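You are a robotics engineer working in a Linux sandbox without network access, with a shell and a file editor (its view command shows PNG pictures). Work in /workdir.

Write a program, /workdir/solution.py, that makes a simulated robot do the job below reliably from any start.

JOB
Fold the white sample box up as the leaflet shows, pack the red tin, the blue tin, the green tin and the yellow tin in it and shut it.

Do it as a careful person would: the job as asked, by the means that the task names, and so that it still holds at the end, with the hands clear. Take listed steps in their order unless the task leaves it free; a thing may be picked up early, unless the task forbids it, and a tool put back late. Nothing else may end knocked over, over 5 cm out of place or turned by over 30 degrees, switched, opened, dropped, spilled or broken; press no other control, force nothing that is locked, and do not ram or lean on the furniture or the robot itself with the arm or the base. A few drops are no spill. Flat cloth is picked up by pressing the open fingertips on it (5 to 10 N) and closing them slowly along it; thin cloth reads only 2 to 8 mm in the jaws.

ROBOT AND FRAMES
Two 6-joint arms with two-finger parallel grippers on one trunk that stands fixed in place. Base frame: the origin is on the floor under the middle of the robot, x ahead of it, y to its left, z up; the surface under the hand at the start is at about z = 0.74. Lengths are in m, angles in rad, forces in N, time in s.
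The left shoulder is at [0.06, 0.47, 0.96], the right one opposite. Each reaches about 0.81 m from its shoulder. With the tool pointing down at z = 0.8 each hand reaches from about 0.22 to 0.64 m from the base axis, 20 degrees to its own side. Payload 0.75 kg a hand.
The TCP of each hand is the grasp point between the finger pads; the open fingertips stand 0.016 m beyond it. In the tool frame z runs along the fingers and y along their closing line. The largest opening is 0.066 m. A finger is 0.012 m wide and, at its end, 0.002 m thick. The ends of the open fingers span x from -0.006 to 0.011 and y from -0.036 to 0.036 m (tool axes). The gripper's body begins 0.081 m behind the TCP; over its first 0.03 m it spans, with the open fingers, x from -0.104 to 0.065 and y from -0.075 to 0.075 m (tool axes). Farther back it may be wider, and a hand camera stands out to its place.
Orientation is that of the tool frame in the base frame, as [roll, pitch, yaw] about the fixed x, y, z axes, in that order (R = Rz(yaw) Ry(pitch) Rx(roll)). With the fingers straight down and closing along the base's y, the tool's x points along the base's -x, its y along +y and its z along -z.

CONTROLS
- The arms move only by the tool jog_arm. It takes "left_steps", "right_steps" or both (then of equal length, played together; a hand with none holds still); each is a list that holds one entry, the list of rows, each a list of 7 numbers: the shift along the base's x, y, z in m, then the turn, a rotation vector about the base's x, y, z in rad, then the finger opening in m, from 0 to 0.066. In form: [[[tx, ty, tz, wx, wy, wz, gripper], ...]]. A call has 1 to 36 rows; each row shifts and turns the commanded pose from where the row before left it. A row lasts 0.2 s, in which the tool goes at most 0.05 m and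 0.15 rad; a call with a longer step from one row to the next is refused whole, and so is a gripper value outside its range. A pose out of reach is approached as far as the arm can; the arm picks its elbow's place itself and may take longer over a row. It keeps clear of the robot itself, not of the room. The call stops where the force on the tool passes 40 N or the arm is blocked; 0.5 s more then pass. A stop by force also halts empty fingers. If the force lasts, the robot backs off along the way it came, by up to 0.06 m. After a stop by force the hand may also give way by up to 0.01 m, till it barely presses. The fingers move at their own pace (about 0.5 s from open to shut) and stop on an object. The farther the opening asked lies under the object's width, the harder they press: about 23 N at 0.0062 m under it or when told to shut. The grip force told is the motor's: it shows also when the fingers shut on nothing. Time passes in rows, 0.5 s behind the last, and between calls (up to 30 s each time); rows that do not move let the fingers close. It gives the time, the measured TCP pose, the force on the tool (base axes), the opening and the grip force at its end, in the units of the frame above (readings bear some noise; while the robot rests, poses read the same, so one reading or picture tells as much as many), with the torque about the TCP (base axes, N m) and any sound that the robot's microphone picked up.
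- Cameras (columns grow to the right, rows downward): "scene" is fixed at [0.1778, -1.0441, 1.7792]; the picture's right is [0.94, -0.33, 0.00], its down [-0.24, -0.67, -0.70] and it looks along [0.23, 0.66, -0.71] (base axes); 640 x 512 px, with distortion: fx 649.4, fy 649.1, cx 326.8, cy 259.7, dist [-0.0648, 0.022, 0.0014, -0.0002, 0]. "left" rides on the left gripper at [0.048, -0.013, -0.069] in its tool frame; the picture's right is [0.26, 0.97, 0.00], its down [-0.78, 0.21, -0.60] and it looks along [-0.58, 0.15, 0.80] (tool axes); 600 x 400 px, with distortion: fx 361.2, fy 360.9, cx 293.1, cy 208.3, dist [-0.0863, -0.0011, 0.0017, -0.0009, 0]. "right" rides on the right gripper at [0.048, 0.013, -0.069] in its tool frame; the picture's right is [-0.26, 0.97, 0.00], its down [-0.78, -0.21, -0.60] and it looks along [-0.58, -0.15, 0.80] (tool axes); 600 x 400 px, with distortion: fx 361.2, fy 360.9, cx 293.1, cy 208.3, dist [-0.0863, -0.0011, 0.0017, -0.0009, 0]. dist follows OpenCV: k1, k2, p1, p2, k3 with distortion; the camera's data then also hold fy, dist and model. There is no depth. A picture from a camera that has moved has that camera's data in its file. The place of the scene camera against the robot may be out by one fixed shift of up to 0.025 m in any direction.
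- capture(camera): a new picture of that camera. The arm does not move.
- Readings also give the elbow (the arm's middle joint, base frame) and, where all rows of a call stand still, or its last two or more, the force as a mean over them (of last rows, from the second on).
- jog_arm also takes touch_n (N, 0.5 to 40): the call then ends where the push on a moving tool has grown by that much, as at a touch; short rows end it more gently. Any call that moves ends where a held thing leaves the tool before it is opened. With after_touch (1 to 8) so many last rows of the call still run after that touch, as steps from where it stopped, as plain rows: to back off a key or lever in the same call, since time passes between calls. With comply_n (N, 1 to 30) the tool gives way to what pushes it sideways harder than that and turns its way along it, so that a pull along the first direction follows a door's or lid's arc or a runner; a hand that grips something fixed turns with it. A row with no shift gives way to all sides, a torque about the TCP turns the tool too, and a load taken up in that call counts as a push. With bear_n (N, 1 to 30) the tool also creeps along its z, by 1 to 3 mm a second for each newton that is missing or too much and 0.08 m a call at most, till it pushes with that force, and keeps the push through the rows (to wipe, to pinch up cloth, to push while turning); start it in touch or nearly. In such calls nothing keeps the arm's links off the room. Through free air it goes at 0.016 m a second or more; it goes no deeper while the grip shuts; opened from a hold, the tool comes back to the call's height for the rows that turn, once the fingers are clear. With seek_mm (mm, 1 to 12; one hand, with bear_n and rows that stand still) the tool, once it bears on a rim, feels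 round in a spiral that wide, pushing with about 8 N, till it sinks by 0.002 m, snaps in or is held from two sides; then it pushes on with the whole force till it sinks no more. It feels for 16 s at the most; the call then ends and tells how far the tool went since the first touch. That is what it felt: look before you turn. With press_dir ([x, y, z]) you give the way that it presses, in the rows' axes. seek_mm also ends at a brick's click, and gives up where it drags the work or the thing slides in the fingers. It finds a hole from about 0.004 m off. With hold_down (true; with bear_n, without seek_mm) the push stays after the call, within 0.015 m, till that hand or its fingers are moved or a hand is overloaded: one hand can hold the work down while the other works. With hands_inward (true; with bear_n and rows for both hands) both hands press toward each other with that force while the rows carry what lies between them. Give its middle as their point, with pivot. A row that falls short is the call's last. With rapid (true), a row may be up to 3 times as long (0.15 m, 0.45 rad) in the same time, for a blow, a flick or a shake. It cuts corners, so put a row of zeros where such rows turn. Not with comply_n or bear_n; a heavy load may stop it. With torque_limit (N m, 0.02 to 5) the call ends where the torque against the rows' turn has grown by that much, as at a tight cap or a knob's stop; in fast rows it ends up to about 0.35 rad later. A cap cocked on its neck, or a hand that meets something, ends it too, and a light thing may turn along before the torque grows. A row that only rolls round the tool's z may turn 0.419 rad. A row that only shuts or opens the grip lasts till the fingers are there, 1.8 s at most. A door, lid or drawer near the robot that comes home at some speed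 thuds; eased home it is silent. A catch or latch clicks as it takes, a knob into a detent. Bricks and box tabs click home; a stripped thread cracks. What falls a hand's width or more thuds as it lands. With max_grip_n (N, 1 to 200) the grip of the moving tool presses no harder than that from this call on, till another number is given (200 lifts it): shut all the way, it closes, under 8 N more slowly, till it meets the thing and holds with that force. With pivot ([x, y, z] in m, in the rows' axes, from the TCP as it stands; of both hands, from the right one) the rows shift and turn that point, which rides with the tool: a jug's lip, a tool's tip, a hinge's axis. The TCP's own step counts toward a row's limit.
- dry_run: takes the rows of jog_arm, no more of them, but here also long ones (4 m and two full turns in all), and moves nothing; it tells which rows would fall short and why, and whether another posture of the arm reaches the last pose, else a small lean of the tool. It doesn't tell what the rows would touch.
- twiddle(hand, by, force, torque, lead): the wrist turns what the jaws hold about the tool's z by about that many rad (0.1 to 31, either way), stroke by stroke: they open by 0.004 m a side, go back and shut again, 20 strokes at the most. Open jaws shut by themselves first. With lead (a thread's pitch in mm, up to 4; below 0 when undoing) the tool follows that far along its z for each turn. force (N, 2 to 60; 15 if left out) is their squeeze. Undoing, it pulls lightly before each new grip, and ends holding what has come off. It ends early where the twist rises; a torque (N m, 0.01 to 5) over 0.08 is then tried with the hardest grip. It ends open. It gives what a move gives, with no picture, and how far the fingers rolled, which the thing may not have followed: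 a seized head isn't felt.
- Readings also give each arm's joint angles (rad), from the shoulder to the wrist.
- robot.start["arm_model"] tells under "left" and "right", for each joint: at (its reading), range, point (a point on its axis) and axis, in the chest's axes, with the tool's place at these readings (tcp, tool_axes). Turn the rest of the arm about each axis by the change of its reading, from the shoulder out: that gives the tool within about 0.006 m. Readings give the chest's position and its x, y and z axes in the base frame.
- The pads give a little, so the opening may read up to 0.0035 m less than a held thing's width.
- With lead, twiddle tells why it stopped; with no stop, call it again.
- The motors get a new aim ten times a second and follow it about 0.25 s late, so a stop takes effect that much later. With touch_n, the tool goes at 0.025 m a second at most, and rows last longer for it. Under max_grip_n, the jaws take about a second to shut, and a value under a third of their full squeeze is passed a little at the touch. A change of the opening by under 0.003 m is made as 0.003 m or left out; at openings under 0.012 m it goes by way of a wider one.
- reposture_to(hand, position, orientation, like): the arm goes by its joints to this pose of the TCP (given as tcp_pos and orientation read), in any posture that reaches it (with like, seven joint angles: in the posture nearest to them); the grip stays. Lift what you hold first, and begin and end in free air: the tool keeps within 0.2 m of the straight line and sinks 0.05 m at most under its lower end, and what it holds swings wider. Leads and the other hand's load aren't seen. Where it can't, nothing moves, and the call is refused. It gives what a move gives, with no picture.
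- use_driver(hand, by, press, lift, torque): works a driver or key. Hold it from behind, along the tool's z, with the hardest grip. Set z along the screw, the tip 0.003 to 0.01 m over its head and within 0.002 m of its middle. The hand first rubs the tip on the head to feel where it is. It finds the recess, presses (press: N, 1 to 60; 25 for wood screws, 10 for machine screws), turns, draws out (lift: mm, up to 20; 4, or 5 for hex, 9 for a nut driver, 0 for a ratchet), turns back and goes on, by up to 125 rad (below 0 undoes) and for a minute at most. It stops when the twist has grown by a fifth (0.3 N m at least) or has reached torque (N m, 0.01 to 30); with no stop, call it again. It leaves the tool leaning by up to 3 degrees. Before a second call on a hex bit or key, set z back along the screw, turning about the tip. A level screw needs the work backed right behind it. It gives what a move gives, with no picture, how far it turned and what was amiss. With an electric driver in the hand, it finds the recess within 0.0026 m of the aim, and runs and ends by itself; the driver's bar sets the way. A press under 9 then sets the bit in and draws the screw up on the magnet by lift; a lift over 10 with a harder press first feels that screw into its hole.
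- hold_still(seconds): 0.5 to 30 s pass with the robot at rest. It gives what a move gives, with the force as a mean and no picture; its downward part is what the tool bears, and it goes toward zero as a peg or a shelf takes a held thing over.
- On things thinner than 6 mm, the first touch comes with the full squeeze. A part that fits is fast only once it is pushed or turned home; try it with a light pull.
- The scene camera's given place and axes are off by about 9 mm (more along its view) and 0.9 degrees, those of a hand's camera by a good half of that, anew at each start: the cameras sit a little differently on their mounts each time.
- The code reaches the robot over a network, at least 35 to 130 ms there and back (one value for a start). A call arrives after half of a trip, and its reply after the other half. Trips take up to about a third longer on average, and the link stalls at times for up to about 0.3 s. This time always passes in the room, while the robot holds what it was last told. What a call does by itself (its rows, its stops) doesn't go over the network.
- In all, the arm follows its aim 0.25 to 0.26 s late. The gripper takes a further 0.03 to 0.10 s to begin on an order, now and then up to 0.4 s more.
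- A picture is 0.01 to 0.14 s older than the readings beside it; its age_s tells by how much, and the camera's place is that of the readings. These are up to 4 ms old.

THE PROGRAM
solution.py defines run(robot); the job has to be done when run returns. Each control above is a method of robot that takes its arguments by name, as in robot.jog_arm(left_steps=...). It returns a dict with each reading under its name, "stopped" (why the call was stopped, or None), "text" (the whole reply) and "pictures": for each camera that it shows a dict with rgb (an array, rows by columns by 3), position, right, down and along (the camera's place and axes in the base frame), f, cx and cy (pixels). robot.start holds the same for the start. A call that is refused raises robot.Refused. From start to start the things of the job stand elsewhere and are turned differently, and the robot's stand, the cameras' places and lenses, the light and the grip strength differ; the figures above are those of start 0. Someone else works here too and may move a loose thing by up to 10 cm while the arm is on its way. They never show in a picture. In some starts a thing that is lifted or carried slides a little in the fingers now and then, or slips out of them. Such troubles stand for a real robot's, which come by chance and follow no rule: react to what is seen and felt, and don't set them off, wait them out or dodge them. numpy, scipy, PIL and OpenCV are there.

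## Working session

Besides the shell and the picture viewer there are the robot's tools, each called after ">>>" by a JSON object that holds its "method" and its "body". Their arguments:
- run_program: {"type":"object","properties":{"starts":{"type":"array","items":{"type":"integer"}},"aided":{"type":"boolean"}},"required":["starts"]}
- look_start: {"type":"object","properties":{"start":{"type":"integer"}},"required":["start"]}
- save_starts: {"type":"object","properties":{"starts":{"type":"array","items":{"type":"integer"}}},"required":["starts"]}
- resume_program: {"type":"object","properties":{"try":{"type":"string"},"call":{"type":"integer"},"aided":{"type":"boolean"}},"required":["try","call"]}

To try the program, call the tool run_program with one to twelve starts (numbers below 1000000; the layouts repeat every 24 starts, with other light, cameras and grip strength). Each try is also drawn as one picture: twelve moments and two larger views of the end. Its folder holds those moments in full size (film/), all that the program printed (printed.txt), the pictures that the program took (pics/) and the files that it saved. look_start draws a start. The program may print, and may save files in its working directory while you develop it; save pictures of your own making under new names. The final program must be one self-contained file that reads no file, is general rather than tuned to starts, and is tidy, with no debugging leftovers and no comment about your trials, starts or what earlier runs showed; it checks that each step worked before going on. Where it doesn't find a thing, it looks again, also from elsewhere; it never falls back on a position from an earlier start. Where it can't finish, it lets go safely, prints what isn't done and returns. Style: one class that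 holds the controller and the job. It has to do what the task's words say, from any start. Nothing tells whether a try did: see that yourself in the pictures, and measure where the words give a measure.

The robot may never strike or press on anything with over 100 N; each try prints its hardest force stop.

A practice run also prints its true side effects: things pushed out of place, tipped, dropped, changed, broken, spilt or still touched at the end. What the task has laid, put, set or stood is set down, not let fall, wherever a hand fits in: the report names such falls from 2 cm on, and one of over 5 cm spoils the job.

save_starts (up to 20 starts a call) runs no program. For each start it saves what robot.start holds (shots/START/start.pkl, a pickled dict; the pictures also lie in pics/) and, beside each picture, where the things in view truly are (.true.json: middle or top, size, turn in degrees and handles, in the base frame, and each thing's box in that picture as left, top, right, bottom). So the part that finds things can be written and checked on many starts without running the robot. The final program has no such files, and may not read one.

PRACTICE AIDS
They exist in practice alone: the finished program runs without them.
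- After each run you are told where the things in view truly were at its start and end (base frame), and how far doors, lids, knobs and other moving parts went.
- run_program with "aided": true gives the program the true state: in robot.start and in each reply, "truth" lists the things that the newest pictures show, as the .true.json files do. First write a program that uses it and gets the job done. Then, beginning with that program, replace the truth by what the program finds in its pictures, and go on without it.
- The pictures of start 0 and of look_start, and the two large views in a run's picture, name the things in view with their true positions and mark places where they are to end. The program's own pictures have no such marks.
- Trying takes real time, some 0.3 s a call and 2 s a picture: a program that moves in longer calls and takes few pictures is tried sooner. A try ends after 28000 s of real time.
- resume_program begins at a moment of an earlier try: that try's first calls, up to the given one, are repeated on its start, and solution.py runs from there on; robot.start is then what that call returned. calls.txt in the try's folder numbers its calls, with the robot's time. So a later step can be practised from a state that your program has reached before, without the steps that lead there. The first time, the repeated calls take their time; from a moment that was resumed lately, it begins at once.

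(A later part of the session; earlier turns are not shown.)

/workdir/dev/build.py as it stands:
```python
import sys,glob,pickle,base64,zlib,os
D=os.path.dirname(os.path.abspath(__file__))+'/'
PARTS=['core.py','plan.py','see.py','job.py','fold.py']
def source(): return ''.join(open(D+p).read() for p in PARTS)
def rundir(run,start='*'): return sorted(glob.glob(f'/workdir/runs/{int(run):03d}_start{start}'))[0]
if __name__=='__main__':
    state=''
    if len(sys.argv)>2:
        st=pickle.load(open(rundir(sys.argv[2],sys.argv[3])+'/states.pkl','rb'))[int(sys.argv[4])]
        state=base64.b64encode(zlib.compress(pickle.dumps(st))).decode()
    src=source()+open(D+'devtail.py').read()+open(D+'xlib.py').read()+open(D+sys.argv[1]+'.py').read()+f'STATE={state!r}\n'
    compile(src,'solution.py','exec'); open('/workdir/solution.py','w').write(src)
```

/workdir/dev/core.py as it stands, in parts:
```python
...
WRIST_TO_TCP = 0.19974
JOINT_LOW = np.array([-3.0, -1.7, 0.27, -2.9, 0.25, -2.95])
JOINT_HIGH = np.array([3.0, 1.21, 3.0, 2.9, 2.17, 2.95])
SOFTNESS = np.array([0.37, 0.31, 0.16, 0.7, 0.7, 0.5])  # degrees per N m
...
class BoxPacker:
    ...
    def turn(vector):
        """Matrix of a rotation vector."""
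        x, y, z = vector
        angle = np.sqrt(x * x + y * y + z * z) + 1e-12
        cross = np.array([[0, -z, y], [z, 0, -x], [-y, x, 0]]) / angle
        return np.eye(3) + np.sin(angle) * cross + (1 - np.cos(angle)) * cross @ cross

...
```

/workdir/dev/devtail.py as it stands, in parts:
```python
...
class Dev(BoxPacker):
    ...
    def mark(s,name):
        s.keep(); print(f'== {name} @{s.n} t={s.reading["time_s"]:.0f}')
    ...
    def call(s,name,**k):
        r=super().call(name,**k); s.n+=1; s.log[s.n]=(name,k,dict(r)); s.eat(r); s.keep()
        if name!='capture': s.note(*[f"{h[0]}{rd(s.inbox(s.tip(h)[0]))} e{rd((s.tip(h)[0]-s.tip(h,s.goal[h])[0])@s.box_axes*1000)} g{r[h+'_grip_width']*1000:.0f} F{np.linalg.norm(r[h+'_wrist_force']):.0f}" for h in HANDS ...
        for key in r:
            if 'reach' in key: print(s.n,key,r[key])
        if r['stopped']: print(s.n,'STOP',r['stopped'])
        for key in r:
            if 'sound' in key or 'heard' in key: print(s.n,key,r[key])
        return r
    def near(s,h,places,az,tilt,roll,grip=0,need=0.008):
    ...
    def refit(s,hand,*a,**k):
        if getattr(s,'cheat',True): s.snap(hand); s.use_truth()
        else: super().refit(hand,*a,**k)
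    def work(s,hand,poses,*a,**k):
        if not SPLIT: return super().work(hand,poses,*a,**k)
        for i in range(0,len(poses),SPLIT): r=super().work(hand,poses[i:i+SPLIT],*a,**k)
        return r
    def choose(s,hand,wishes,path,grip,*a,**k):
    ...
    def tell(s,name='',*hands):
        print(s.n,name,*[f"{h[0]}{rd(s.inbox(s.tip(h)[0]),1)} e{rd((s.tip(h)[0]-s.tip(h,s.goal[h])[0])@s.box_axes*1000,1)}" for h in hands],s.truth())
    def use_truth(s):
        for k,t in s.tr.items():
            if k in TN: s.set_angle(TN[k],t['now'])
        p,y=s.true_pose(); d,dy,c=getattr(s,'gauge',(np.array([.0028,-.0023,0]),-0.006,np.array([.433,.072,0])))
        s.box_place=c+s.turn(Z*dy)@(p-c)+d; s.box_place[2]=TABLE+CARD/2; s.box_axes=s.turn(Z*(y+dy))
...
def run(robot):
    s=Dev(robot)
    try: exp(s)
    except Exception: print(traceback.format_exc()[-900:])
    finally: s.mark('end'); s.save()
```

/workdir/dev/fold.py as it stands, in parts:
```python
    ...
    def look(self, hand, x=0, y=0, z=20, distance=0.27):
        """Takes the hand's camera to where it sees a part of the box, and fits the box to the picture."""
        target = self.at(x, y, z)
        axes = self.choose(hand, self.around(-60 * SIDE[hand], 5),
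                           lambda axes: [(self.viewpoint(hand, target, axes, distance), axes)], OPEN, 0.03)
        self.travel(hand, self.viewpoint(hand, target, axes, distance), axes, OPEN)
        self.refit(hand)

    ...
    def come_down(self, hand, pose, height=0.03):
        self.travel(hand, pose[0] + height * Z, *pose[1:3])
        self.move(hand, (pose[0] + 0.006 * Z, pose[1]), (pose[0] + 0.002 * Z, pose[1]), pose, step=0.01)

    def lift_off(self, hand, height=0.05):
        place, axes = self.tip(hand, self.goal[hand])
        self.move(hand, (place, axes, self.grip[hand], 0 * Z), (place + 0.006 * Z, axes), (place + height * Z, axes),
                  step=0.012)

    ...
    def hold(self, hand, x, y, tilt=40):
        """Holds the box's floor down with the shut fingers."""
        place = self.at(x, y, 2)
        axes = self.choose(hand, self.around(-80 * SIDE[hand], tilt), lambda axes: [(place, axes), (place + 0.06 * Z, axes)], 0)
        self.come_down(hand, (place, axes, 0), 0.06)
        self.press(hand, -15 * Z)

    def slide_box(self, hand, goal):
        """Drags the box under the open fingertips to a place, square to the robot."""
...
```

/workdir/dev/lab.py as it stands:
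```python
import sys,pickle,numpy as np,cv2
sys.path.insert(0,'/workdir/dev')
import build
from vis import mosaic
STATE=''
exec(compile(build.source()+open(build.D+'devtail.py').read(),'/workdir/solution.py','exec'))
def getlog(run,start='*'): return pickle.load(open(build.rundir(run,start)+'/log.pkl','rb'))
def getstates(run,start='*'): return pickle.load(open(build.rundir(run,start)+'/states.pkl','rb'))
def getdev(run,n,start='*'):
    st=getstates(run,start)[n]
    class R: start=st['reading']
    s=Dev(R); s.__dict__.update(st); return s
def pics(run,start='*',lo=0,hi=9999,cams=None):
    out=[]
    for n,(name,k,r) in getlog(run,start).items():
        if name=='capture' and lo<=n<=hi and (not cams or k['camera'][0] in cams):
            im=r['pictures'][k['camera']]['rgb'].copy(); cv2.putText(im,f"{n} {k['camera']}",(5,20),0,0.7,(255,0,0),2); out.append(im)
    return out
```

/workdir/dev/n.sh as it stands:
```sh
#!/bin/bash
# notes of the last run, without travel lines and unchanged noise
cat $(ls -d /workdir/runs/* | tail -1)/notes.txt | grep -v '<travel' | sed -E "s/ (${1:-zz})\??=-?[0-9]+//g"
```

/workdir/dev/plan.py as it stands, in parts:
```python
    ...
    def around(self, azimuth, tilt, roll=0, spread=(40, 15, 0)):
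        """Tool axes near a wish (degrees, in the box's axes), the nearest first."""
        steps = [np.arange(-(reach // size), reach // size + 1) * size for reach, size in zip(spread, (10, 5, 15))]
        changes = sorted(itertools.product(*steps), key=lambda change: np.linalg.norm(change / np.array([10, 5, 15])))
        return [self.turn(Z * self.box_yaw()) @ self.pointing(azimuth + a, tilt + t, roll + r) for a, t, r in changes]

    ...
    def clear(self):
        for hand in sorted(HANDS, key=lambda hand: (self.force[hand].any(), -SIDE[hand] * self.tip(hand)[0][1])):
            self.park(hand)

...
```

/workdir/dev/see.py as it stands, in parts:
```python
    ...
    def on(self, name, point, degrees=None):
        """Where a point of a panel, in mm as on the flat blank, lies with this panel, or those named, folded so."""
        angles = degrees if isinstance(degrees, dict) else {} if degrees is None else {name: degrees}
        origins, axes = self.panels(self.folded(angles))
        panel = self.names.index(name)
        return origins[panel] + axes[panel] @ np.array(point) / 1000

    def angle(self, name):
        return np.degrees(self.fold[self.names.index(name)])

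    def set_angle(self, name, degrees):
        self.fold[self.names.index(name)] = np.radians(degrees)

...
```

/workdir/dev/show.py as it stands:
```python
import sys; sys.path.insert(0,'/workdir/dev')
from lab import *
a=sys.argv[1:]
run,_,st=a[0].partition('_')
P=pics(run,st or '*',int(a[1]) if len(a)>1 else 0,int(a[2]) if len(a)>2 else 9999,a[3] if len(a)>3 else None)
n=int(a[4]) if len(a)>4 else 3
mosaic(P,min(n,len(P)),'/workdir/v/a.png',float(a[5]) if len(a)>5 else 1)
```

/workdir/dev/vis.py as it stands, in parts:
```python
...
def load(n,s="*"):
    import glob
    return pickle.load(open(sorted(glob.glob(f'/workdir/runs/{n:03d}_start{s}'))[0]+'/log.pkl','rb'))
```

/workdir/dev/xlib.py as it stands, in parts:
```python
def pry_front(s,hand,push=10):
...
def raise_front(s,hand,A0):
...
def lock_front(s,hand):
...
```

```bash
cd /workdir; head -14 runs/029*/notes.txt | sed -E "s/ (beL|beR)\??=-?[0-9]+//g"
```

```text
137: r[118, -92, 133] e[-7, -8, 60] g0 F29 box [402, 8, 741] y-3 t0 sL=88 feL=-45 sR=88 feR=-42 <travel
138: r[125, -84, 75] e[1, -1, 2] g0 F10 box [402, 8, 741] y-3 t0 sL=88 feL=-45 sR=88 feR=-42 <travel
139: r[125, -84, 23] e[0, -1, 0] g0 F9 box [402, 8, 741] y-3 t0 sL=88 feL?=-45 sR=88 feR=-42 <come_down
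140: l[7, 23, 6] e[10, 2, 4] g0 F25 r[85, -67, 27] e[11, -16, 2] g0 F38 box [410, 15, 741] y5 t0 sL=88 feL=-45 sR=95 feR=95 <work
141: box [411, 15, 741] y5 t0 sL=88 feL=-45 sR=95 feR=95 <fold_ear
142: l[7, 23, 6] e[10, 1, 4] g0 F25 r[69, -101, 24] e[0, 0, -1] g0 F16 box [411, 15, 741] y5 t0 sL=88 feL?=-45 sR=92 feR=54 <work
143: r[68, -102, 64] e[-1, -1, -1] g0 F7 box [411, 15, 741] y5 t0 sL=88 feL=-45 sR=92 feR=54 <lift_off
145: r[-126, -83, 69] e[-1, -1, -4] g0 F8 box [411, 15, 741] y5 t0 sL=88 feL=-45 sR=92 feR=54 <travel
146: r[-125, -81, 24] e[0, 0, 1] g0 F7 box [411, 15, 741] y5 t0 sL=88 feL=-45 sR=92 feR=54 <come_down
147: l[6, 18, 6] e[15, 3, 4] g0 F2 r[-70, -103, 24] e[4, -51, -1] g0 F11 box [417, 19, 741] y7 t0 sL=93 feL=40 sR=92 feR=54 <work
148: box [417, 19, 742] y7 t0 sL=94 feL=38 sR=92 feR=54 <fold_ear
149: l[4, 16, 6] e[13, 1, 4] g0 F6 r[-63, -153, 30] e[6, -52, 5] g0 F16 box [431, 22, 742] y11 t0 sL=94 feL=6 sR=92 feR=54 <work
150: r[-63, -154, 69] e[6, -53, 5] g0 F9 box [430, 22, 742] y11 t0 sL=94 feL=6 sR=92 feR=54 <lift_off
152: r[-172, -428, 282] e[4, -54, 2] g66 F11 box [430, 22, 741] y11 t0 sL=94 feL=6 sR=92 feR=54 <travel
```

```bash
cd /workdir
cat >> dev/xlib.py <<'E'
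def turn_ear(s,hand,name,degrees=146):
    x,y=np.sign(s.outlines[s.names.index(name)].mean(0)); side='side '+name.split()[-1]
    def pose(axes,ear,wall,opening):
        return s.on(name,(x*119,y*105,0),{name:ear,side:wall}),s.turn(Z*np.radians(x*y*ear))@axes,opening
    def path(axes):
        first=max(s.angle(name),-20)
        return [pose(axes,first,s.angle(side),0.04),pose(axes,first,s.angle(side),0.001),*(pose(axes,e,84,0.001) for e in np.linspace(first,degrees,9)[1:])]
    axes=s.choose(hand,s.around(90,0,0,(0,0,0)),path,0.04); P=path(axes)
    s.come_down(hand,P[0]); s.work(hand,[P[1],P[1],P[1]]+P[2:],0.006); s.call('hold_still',seconds=3)
    s.work(hand,[pose(axes,125,85,.001),pose(axes,105,86,.001),pose(axes,85,90,.001),*[pose(axes,85,90,0.03)]*3],0.006); s.lift_off(hand,0.04)
    s.set_angle(name,85)
E
cat > dev/x9.py <<'E'
def exp(s):
    global SPLIT
    s.use_truth(); s.clear(); s.slide_box('right',np.array([.39,.005])); s.clear(); s.use_truth(); s.hold('left',0,50); s.use_truth()
    for n in('front ear right','front ear left'):
        turn_ear(s,'right',n); s.refit('right'); s.tell(n)
    s.clear(); s.hold('right',0,-50); s.use_truth()
    for n in('back ear right','back ear left'):
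        turn_ear(s,'left',n); s.refit('left'); s.tell(n)
    s.clear(); s.hold('left',0,50); s.use_truth(); s.mark('ears')
    assert min(s.angle(n) for n in s.names if 'ear' in n)>65
    A=pry_front(s,'right'); s.refit('right'); s.mark('pried'); s.tell()
    raise_front(s,'right',A); s.refit('right'); s.tell(); s.mark('raised')
    SPLIT=1
    lock_front(s,'right'); s.refit('right'); s.tell(); s.look('right',0,-60)
E
python3 - <<'E'
p='/workdir/dev/devtail.py'; s=open(p).read()
s=s.replace("        if r['stopped']: print(s.n,'STOP',r['stopped'])\n","        if r['stopped']:\n            print(s.n,'STOP',r['stopped'][:110])\n            if HALT: raise SystemError('stop')\n").replace("SPLIT=0","SPLIT=0; HALT=True").replace("traceback.format_exc()[-900:]","'\\n'.join(l for l in traceback.format_exc().split('\\n') if not l.startswith('    '))[-500:]")
open(p,'w').write(s)
E
python3 dev/build.py x9 28 7 136 && python3 dev/fake.py 2>&1 | grep -e why -e Unf -e '!!' -e Error
```

```text
  why (joints, room, card, arm): [111, 30, 70, 164, 34, -5, 29, 76, 32] at [9, 9, 9, 0, 0, 9, 7, 0, 8]
  why (joints, room, card, arm): [111, 29, 67, 164, 33, -2, 36, 77, -15] at [9, 9, 9, 0, 0, 0, 0, 0, 9]
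    raise Unfinished(f"the {hand} hand has no room for its work")
Unfinished: the right hand has no room for its work
```

```bash
cd /workdir; python3 -c "
import pickle; m=pickle.load(open('shots/7/start.pkl','rb'))['arm_model']['right']
print([j['range'] for j in m['joints']] if 'joints' in m else m)" | cut -c1-600; sed -i 's/0.25, -2.95\])/0.25, -3.08])/; s/2.17, 2.95\])/2.17, 3.08])/' dev/core.py; sed -i "s/first=max(s.angle(name),-20)/first=max(s.angle(name),-10)/" dev/xlib.py; python3 dev/build.py x9 28 7 136 && python3 dev/fake.py 2>&1 | grep -e why -e Unf -e '!!' -e Error
```

```text
{'at': [0.49969, 0.16266, 0.0, 1.60047, -0.00157, 1.39138, 0.49812], 'range': [[-3.05433, 3.05433], [-1.81514, 1.22173], [0.0, 0.0], [0.03491, 3.10669], [-3.05433, 3.05433], [-1.8326, 2.19911], [-3.05433, 3.05433]], 'point': [[0.06, -0.47, -0.048], [0.06, -0.47, 0.0], [0.06, -0.47, 0.0], [0.1542, -0.4186, 0.2864], [0.3265, -0.3245, 0.2482], [0.4127, -0.2775, 0.2291], [0.4116, -0.2783, 0.1243]], 'axis': [[0.0, 0.0, 1.0], [-0.4791, 0.8777, 0.0], [0.0, 0.0, 0.0], [-0.4791, 0.8777, 0.0], [0.8616, 0.4703, -0.191], [-0.4794, 0.8776, -0.0015], [-0.0106, -0.0075, -0.9999]], 'slides': [False, False, Fa
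  why (joints, room, card, arm): [115, 30, 70, 163, 35, 22, 41, 77, -15] at [9, 9, 9, 6, 0, 0, 0, 0, 9]
  why (joints, room, card, arm): [115, 32, 72, 163, 36, -4, 29, 77, 32] at [9, 9, 0, 6, 0, 9, 7, 0, 8]
    raise Unfinished(f"the {hand} hand has no room for its work")
Unfinished: the left hand has no room for its work
```

```bash
cd /workdir; sed -i 's/0.25, -3.08\])/0.25, -3.0])/; s/2.17, 3.08\])/2.17, 3.0])/' dev/core.py; sed -i "0,/s.hold('left',0,50)/s//s.hold('left',30,62)/; s/s.hold('right',0,-50)/s.hold('right',30,-58)/" dev/x9.py; python3 dev/build.py x9 28 7 136 && python3 dev/fake.py 2>&1 | grep -e why -e Unf -e '!!' -e Error
```

```text
(no output)
```

>>> {"method": "resume_program", "body": {"try": "028_start7", "call": 136, "aided": true}}

```text
start 7: the program ran to its end; ended at 506 s after 52 calls; force stops 0; side effects: sample box is still touched; picture: runs/030_start7/film.png
truly, at the start (base frame, m): white sample box middle [0.433, 0.072, 0.741], turned 1.0 degrees; red tin middle [0.402, -0.24, 0.754], turned -100.0 degrees; white sample box inside top [0.433, 0.074, 0.743], turned 1.0 degrees; blue tin middle [0.479, -0.237, 0.754], turned -91.0 degrees; green tin middle [0.557, -0.234, 0.754], turned -82.0 degrees; yellow tin middle [0.635, -0.231, 0.754], turned -73.0 degrees; white sample box left side middle [0.321, 0.07, 0.741], turned to 0.0 degrees (shut 90.0, open 0.0); tin carrier middle [0.518, -0.235, 0.743], turned -88.0 degrees; green cloth middle [0.51, -0.414, 0.758], its own corners [[0.488, -0.306, 0.741], [0.493, -0.423, 0.745], [0.501, -0.579, 0.741], [0.6, -0.346, 0.741]], 38% lying open; white sample box left front ear middle [0.324, -0.032, 0.741], turned to -0.0 degrees (shut 90.0, open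 0.0); white sample box left back ear middle [0.32, 0.17, 0.741], turned to 0.0 degrees (shut 90.0, open 0.0); white sample box front wall middle [0.435, -0.029, 0.741], turned to -0.0 degrees (shut 90.0, open 0.0); white sample box wall top middle [0.436, -0.052, 0.741], turned to -0.0 degrees (shut 90.0, open 0.0); white sample box back wall middle [0.43, 0.174, 0.741], turned to -0.0 degrees (shut 90.0, open 0.0); white sample box inner wall middle [0.436, -0.074, 0.741], turned to -0.0 degrees (shut 90.0, open 0.0); white sample box right side middle [0.544, 0.075, 0.741], turned to 0.0 degrees (shut 90.0, open 0.0)
truly, at the end (base frame, m): white sample box middle [0.4, 0.007, 0.741], turned -1.0 degrees; red tin middle [0.402, -0.24, 0.754], turned -100.0 degrees; white sample box inside top [0.4, 0.008, 0.743], turned -1.0 degrees; blue tin middle [0.479, -0.237, 0.754], turned -91.0 degrees; green tin middle [0.557, -0.234, 0.754], turned -82.0 degrees; yellow tin middle [0.635, -0.231, 0.754], turned -73.0 degrees; white sample box back wall middle [0.402, 0.108, 0.741], turned to 0.0 degrees (shut 90.0, open 0.0); white sample box left back ear middle [0.331, 0.089, 0.762], turned to 83.0 degrees (shut 90.0, open 0.0); white sample box right back ear middle [0.47, 0.086, 0.761], turned to 83.9 degrees (shut 90.0, open 0.0); white sample box left side middle [0.307, 0.009, 0.761], turned to 87.9 degrees (shut 90.0, open 0.0); white sample box right side middle [0.491, 0.005, 0.761], turned to 89.9 degrees (shut 90.0, open 0.0); white sample box lid middle [0.404, 0.204, 0.741], turned to -0.0 degrees (shut 90.0, open 0.0); white sample box right front ear middle [0.465, -0.076, 0.761], turned to 83.0 degrees (shut 90.0, open 0.0); white sample box front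 wall middle [0.397, -0.095, 0.742], turned to 0.5 degrees (shut 90.0, open 0.0); white sample box left lid wing middle [0.302, 0.209, 0.742], turned to 0.0 degrees (shut 90.0, open 0.0); white sample box right lid wing middle [0.505, 0.204, 0.742], turned to 0.0 degrees (shut 90.0, open 0.0)
truly, parts that move: white sample box left side turns from 90 (shut) to 0 (open) degrees: 0 at the start, 0 to 89.7 on the way, 87.9 at the end; white sample box left front ear turns from 90 (shut) to 0 (open) degrees: -0 at the start, -44.7 to 4.8 on the way, 4.7 at the end; white sample box left back ear turns from 90 (shut) to 0 (open) degrees: 0 at the start, -44.9 to 146.2 on the way, 83 at the end; white sample box front wall turns from 90 (shut) to 0 (open) degrees: -0 at the start, -0 to 0.5 on the way, 0.5 at the end; white sample box wall top turns from 90 (shut) to 0 (open) degrees: -0 at the start, -0 to -0 on the way, 0 at the end; white sample box back wall turns from 90 (shut) to 0 (open) degrees: -0 at the start, -0.2 to -0 on the way, 0 at the end; white sample box inner wall turns from 90 (shut) to 0 (open) degrees: -0 at the start, -0 to -0 on the way, -0 at the end; white sample box right side turns from 90 (shut) to 0 (open) degrees: 0 at the start, 0 to 90.1 on the way, 89.9 at the end
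155 front ear right box [393, 4, 741] y-2 t0 sL=88 feL?=-45 beL=-45 sR=89 beR?=-42 feR=83
162 front ear left box [397, 6, 741] y-1 t0 sL=89 feL=5 beL=-45 sR=89 beR?=-42 feR=83
175 back ear right box [398, 9, 741] y-1 t0 sL=89 feL=5 beL?=-45 sR=90 beR=84 feR=83
182 back ear left box [398, 10, 741] y-1 t0 sL=88 feL=5 beL=83 sR=90 beR=84 feR=83
== ears @188 t=506
Traceback (most recent call last):
  File "solution.py", line 1013, in run
  File "solution.py", line 1082, in exp
AssertionError

== end @188 t=506
```

```bash
cd /workdir; dev/n.sh 'beL|beR' | sed -E 's/l\[[^F]*F[0-9]+ //' | tail -20
```

```text
158: r[-78, -57, 32] e[2, -1, 2] g0 F8 box [397, 6, 741] y-1 t0 sL=90 feL=5 sR=89 feR=83 <work
159: box [397, 6, 741] y-1 t0 sL=89 feL=5 sR=89 feR=83 <turn_ear
160: r[-63, -81, 29] e[2, 0, 0] g30 F19 box [397, 6, 741] y-1 t0 sL=89 feL=5 sR=89 feR=83 <work
161: r[-64, -83, 68] e[1, -2, -1] g30 F8 box [397, 6, 741] y-1 t0 sL=89 feL=5 sR=89 feR=83 <lift_off
164: box [396, 7, 742] y-1 t0 sL=89 feL=5 sR=89 feR=83 <lift_off
167: r[30, -57, 6] e[0, 1, 4] g0 F15 box [396, 7, 741] y-1 t0 sL=89 feL=5 sR=89 feR=83 <come_down
168: r[30, -56, 5] e[0, 2, 3] g0 F30 box [396, 7, 741] y-1 t0 sL=89 feL=5 sR=89 feR=83 <hold
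170: box [397, 8, 741] y-1 t0 sL=89 feL=5 sR=88 feR=83 <come_down
171: r[32, -57, 5] e[1, 2, 3] g0 F26 box [397, 9, 741] y-1 t0 sL=89 feL=5 sR=90 feR=83 <work
172: box [397, 9, 741] y-1 t0 sL=89 feL=5 sR=90 feR=83 <turn_ear
173: r[32, -57, 5] e[1, 3, 3] g0 F26 box [398, 9, 741] y-1 t0 sL=89 feL=5 sR=90 feR=83 <work
174: box [398, 9, 741] y-1 t0 sL=89 feL=5 sR=90 feR=83 <lift_off
177: box [398, 9, 741] y-1 t0 sL=87 feL=5 sR=90 feR=83 <come_down
178: r[31, -57, 5] e[1, 4, 3] g0 F21 box [398, 10, 742] y-1 t0 sL=86 feL=5 sR=90 feR=83 <work
179: box [398, 10, 741] y-1 t0 sL=87 feL=5 sR=90 feR=83 <turn_ear
180: r[31, -57, 5] e[1, 4, 3] g0 F24 box [398, 10, 741] y-1 t0 sL=88 feL=5 sR=90 feR=83 <work
181: box [398, 10, 741] y-1 t0 sL=88 feL=5 sR=90 feR=83 <lift_off
184: r[28, -61, 71] e[-2, 1, -1] g0 F8 box [397, 9, 742] y-1 t0 sL=88 feL=5 sR=90 feR=83 <lift_off
187: box [398, 8, 741] y-1 t0 sL=88 feL?=5 sR=90 feR=83 <come_down
188: box [399, 7, 741] y-1 t0 sL=88 feL?=5 sR=90 feR=83 <hold
```

```bash
cd /workdir; grep -E '^(14[89]|15[0-9])' runs/030*/notes.txt | sed -E "s/ (beL|beR)\??=-?[0-9]+//g"; python3 dev/show.py 30 150 190 lr 2 1
```

```text
148: l[31, 60, 5] e[1, -2, 3] g0 F32 box [391, 5, 741] y-2 t0 sL=88 feL?=-45 sR=88 feR=-42 <hold
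149: r[96, -106, 59] e[-1, -1, 0] g40 F9 box [391, 5, 741] y-2 t0 sL=88 feL?=-45 sR=88 feR=-42 <travel
150: r[98, -104, 32] e[1, 1, 3] g40 F8 box [391, 5, 741] y-2 t0 sL=88 feL?=-45 sR=87 feR=-41 <come_down
151: l[31, 60, 6] e[2, -3, 4] g0 F28 r[78, -56, 31] e[-2, 0, 0] g2 F32 box [392, 4, 742] y-2 t0 sL=88 feL?=-45 sR=89 feR=146 <work
152: box [392, 4, 741] y-2 t0 sL=88 feL?=-45 sR=89 feR=146 <turn_ear
153: l[31, 60, 6] e[3, -4, 4] g0 F28 r[67, -82, 29] e[2, -1, 0] g30 F28 box [393, 4, 741] y-2 t0 sL=88 feL?=-45 sR=89 feR=83 <work
154: r[66, -83, 68] e[1, -2, -1] g30 F8 box [393, 4, 741] y-2 t0 sL=88 feL?=-45 sR=89 feR=83 <lift_off
156: r[-96, -105, 59] e[1, -1, 1] g40 F4 box [393, 4, 741] y-2 t0 sL=88 feL=-45 sR=89 feR=83 <travel
157: r[-101, -104, 33] e[-4, 0, 4] g41 F13 box [393, 4, 741] y-2 t0 sL=78 feL=-44 sR=89 feR=83 <come_down
158: l[33, 64, 5] e[6, -1, 3] g0 F27 r[-78, -57, 32] e[2, -1, 2] g0 F8 box [397, 6, 741] y-1 t0 sL=90 feL=5 sR=89 feR=83 <work
159: box [397, 6, 741] y-1 t0 sL=89 feL=5 sR=89 feR=83 <turn_ear
```

View /workdir/v/a.png

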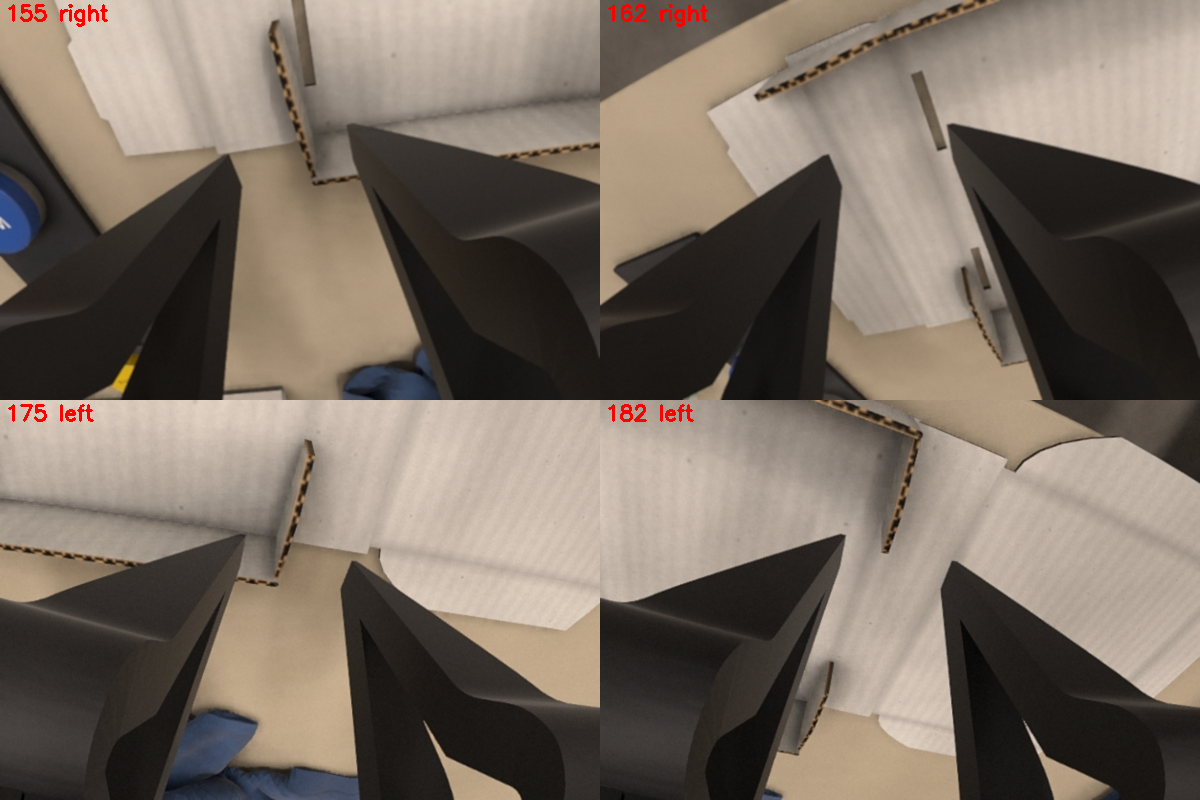

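```bash
cd /workdir
python3 - <<'E'
p='/workdir/dev/xlib.py'; s=open(p).read()
s=s.replace("s.turn(Z*np.radians(x*y*ear))@axes","s.turn(Z*np.radians(x*y*max(ear,-10)))@axes").replace("[pose(axes,first,s.angle(side),0.04),","[pose(axes,s.angle(name),s.angle(side),0.04),")
open(p,'w').write(s)
E
cat > dev/x9.py <<'E'
def exp(s):
    global SPLIT
    s.use_truth(); s.lift_off('left'); s.hold('left',30,62); s.use_truth()
    for n in('front ear left',):
        turn_ear(s,'right',n); s.refit('right'); s.tell(n)
    s.clear(); s.hold('left',0,50); s.use_truth(); s.mark('ears')
    assert min(s.angle(n) for n in s.names if 'ear' in n)>65
    A=pry_front(s,'right'); s.refit('right'); s.mark('pried'); s.tell()
    raise_front(s,'right',A); s.refit('right'); s.tell(); s.mark('raised')
    SPLIT=1
    lock_front(s,'right'); s.refit('right'); s.tell(); s.look('right',0,-60)
E
python3 dev/build.py x9 30 7 188 && python3 dev/fake.py 2>&1 | grep -e why -e Unf -e '!!' -e Error
```

```text
(no output)
```

>>> {"method": "resume_program", "body": {"try": "030_start7", "call": 188, "aided": true}}

```text
start 7: the program ran to its end; ended at 602 s after 40 calls; force stops 0; side effects: sample box is still touched; sample box front is still touched; sample box inner is still touched; picture: runs/031_start7/film.png
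truly, at the start (base frame, m): white sample box middle [0.433, 0.072, 0.741], turned 1.0 degrees; red tin middle [0.402, -0.24, 0.754], turned -100.0 degrees; white sample box inside top [0.433, 0.074, 0.743], turned 1.0 degrees; blue tin middle [0.479, -0.237, 0.754], turned -91.0 degrees; green tin middle [0.557, -0.234, 0.754], turned -82.0 degrees; yellow tin middle [0.635, -0.231, 0.754], turned -73.0 degrees; white sample box left side middle [0.321, 0.07, 0.741], turned to 0.0 degrees (shut 90.0, open 0.0); tin carrier middle [0.518, -0.235, 0.743], turned -88.0 degrees; green cloth middle [0.51, -0.414, 0.758], its own corners [[0.488, -0.306, 0.741], [0.493, -0.423, 0.745], [0.501, -0.579, 0.741], [0.6, -0.346, 0.741]], 38% lying open; white sample box left front ear middle [0.324, -0.032, 0.741], turned to -0.0 degrees (shut 90.0, open 0.0); white sample box left back ear middle [0.32, 0.17, 0.741], turned to 0.0 degrees (shut 90.0, open 0.0); white sample box front wall middle [0.435, -0.029, 0.741], turned to -0.0 degrees (shut 90.0, open 0.0); white sample box wall top middle [0.436, -0.052, 0.741], turned to -0.0 degrees (shut 90.0, open 0.0); white sample box back wall middle [0.43, 0.174, 0.741], turned to -0.0 degrees (shut 90.0, open 0.0); white sample box inner wall middle [0.436, -0.074, 0.741], turned to -0.0 degrees (shut 90.0, open 0.0); white sample box right side middle [0.544, 0.075, 0.741], turned to 0.0 degrees (shut 90.0, open 0.0)
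truly, at the end (base frame, m): white sample box middle [0.404, 0.001, 0.741], turned 0.0 degrees; red tin middle [0.402, -0.24, 0.754], turned -100.0 degrees; white sample box inside top [0.404, 0.003, 0.743], turned 0.0 degrees; blue tin middle [0.479, -0.237, 0.754], turned -91.0 degrees; green tin middle [0.557, -0.234, 0.754], turned -82.0 degrees; yellow tin middle [0.635, -0.231, 0.754], turned -73.0 degrees; white sample box wall top middle [0.404, -0.079, 0.78], turned to 98.3 degrees (shut 90.0, open 0.0); white sample box inner wall middle [0.404, -0.057, 0.773], turned to 14.8 degrees (shut 90.0, open 0.0); white sample box front wall middle [0.404, -0.081, 0.761], turned to 86.9 degrees (shut 90.0, open 0.0); white sample box back wall middle [0.404, 0.103, 0.742], turned to 0.0 degrees (shut 90.0, open 0.0); white sample box left back ear middle [0.335, 0.082, 0.761], turned to 83.0 degrees (shut 90.0, open 0.0); white sample box right back ear middle [0.473, 0.082, 0.761], turned to 83.9 degrees (shut 90.0, open 0.0); white sample box left side middle [0.312, 0.001, 0.761], turned to 90.2 degrees (shut 90.0, open 0.0); white sample box right side middle [0.495, 0.001, 0.761], turned to 90.2 degrees (shut 90.0, open 0.0); white sample box lid middle [0.404, 0.199, 0.742], turned to -0.0 degrees (shut 90.0, open 0.0); white sample box left lid wing middle [0.302, 0.201, 0.742], turned to 0.0 degrees (shut 90.0, open 0.0)
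truly, parts that move: white sample box left side turns from 90 (shut) to 0 (open) degrees: 0 at the start, 0 to 90.2 on the way, 90.2 at the end; white sample box left front ear turns from 90 (shut) to 0 (open) degrees: -0 at the start, -44.7 to 146.2 on the way, 89.9 at the end; white sample box left back ear turns from 90 (shut) to 0 (open) degrees: 0 at the start, -44.9 to 146.2 on the way, 83 at the end; white sample box front wall turns from 90 (shut) to 0 (open) degrees: -0 at the start, -0 to 90.7 on the way, 86.9 at the end; white sample box wall top turns from 90 (shut) to 0 (open) degrees: -0 at the start, -0 to 98.3 on the way, 98.3 at the end; white sample box back wall turns from 90 (shut) to 0 (open) degrees: -0 at the start, -0.2 to -0 on the way, 0 at the end; white sample box inner wall turns from 90 (shut) to 0 (open) degrees: -0 at the start, -0 to 14.8 on the way, 14.8 at the end; white sample box right side turns from 90 (shut) to 0 (open) degrees: 0 at the start, 0 to 90.2 on the way, 90.2 at the end
199 front ear left box [402, 3, 741] y-1 t0 sL=87 feL=83 beL=83 sR=90 beR?=84 feR=83
== ears @205 t=553
== pried @211 t=568
211  box [403, 2, 741] y0 t0 sL=87 feL=83 beL=83 rim=24 sR=90 beR?=84 feR=83
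219  box [404, 2, 741] y0 t0 sL=87 feL=83 beL=83 front=45 rim=25 inner=2 sR=88 beR=84 feR=84
== raised @219 t=588
228 STOP stopped in row 2 (right hand): the held thing left the tool; the commanded pose is now the measured one
Traceback (most recent call last):
  File "solution.py", line 1013, in run
  File "solution.py", line 1083, in exp
  File "solution.py", line 1059, in lock_front
  File "solution.py", line 972, in work
  File "solution.py", line 816, in work
  File "solution.py", line 211, in drive
  File "solution.py", line 951, in call
SystemError: stop

== end @228 t=602
```

```bash
cd /workdir; dev/n.sh 'beL|beR' | sed -E 's/l\[[^F]*F[0-9]+ //' | tail -20
```

```text
201: box [400, 4, 742] y-1 t0 sL=87 feL=83 sR=90 feR=83 <lift_off
204: box [402, 3, 741] y0 t0 sL=87 feL=83 sR=90 feR=83 <come_down
205: box [402, 3, 741] y0 t0 sL=87 feL=83 sR=90 feR=83 <hold
207: r[6, -136, 8] e[1, 0, 2] g66 F7 box [402, 2, 741] y0 t0 sL=87 feL=83 sR=90 feR=83 <come_down
208: r[4, -107, 38] e[-1, -1, -5] g66 F21 box [403, 2, 741] y0 t0 sL=87 feL=83 front=3 rim=48 inner=14 sR=90 feR=83 <work
209: box [403, 2, 741] y0 t0 sL=87 feL=83 front=4 rim=50 inner=13 sR=90 feR=83 <pry_front
210: r[6, -133, 62] e[1, -1, -1] g66 F9 box [403, 2, 741] y0 t0 sL=87 feL=83 rim=24 sR=90 feR=83 <work
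213: r[1, -154, 16] e[1, -1, 2] g36 F13 box [403, 2, 741] y0 t0 sL=87 feL=83 rim=24 sR=90 feR=83 <come_down
214: r[1, -54, 74] e[1, -1, 0] g36 F16 box [404, 2, 741] y0 t0 sL=87 feL=89 front=84 rim=41 inner=6 sR=88 feR=89 <work
216: box [404, 2, 741] y0 t0 sL=87 feL=89 front=86 rim=40 inner=6 sR=88 feR=89 <raise_front
217: r[0, -108, 63] e[0, 0, -1] g36 F17 box [404, 2, 741] y0 t0 sL=87 feL=83 front=45 rim=25 inner=2 sR=88 feR=84 <work
218: r[1, -109, 114] e[1, 0, 0] g36 F9 box [404, 2, 741] y0 t0 sL=87 feL=83 front=45 rim=25 inner=2 sR=88 feR=84 <lift_off
221: r[0, -149, 41] e[0, -1, 1] g40 F13 box [404, 1, 741] y0 t0 sL=87 feL=83 front=45 rim=25 inner=2 sR=88 feR=84 <come_down
222: r[0, -136, 44] e[0, -1, -1] g40 F13 box [404, 1, 741] y0 t0 sL=87 feL=83 front=46 rim=25 inner=2 sR=88 feR=84 <work
223: r[2, -100, 55] e[2, -3, 1] g40 F15 box [404, 1, 741] y0 t0 sL=87 feL=88 front=75 rim=29 inner=2 sR=88 feR=88 <work
224: r[1, -78, 48] e[1, -1, 1] g43 F15 box [404, 1, 741] y0 t0 sL=87 feL=89 front=89 rim=36 inner=4 sR=88 feR=89 <work
225: r[0, -74, 42] e[0, 0, 2] g43 F6 box [404, 1, 741] y0 t0 sL=87 feL=90 front=91 rim=48 inner=8 sR=88 feR=90 <work
226: r[0, -71, 35] e[0, 1, 1] g38 F14 box [404, 1, 741] y0 t0 sL=88 feL=89 front=88 rim=73 inner=10 sR=88 feR=89 <work
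227: r[0, -72, 28] e[0, 0, -1] g35 F16 box [404, 1, 741] y0 t0 sL=89 feL=89 front=86 rim=95 inner=10 sR=89 feR=89 <work
228: r[1, -70, 27] e[1, 1, 2] g30 F3 box [404, 1, 741] y0 t0 sL=90 feL=90 front=87 rim=98 inner=15 sR=90 feR=90 <work
```

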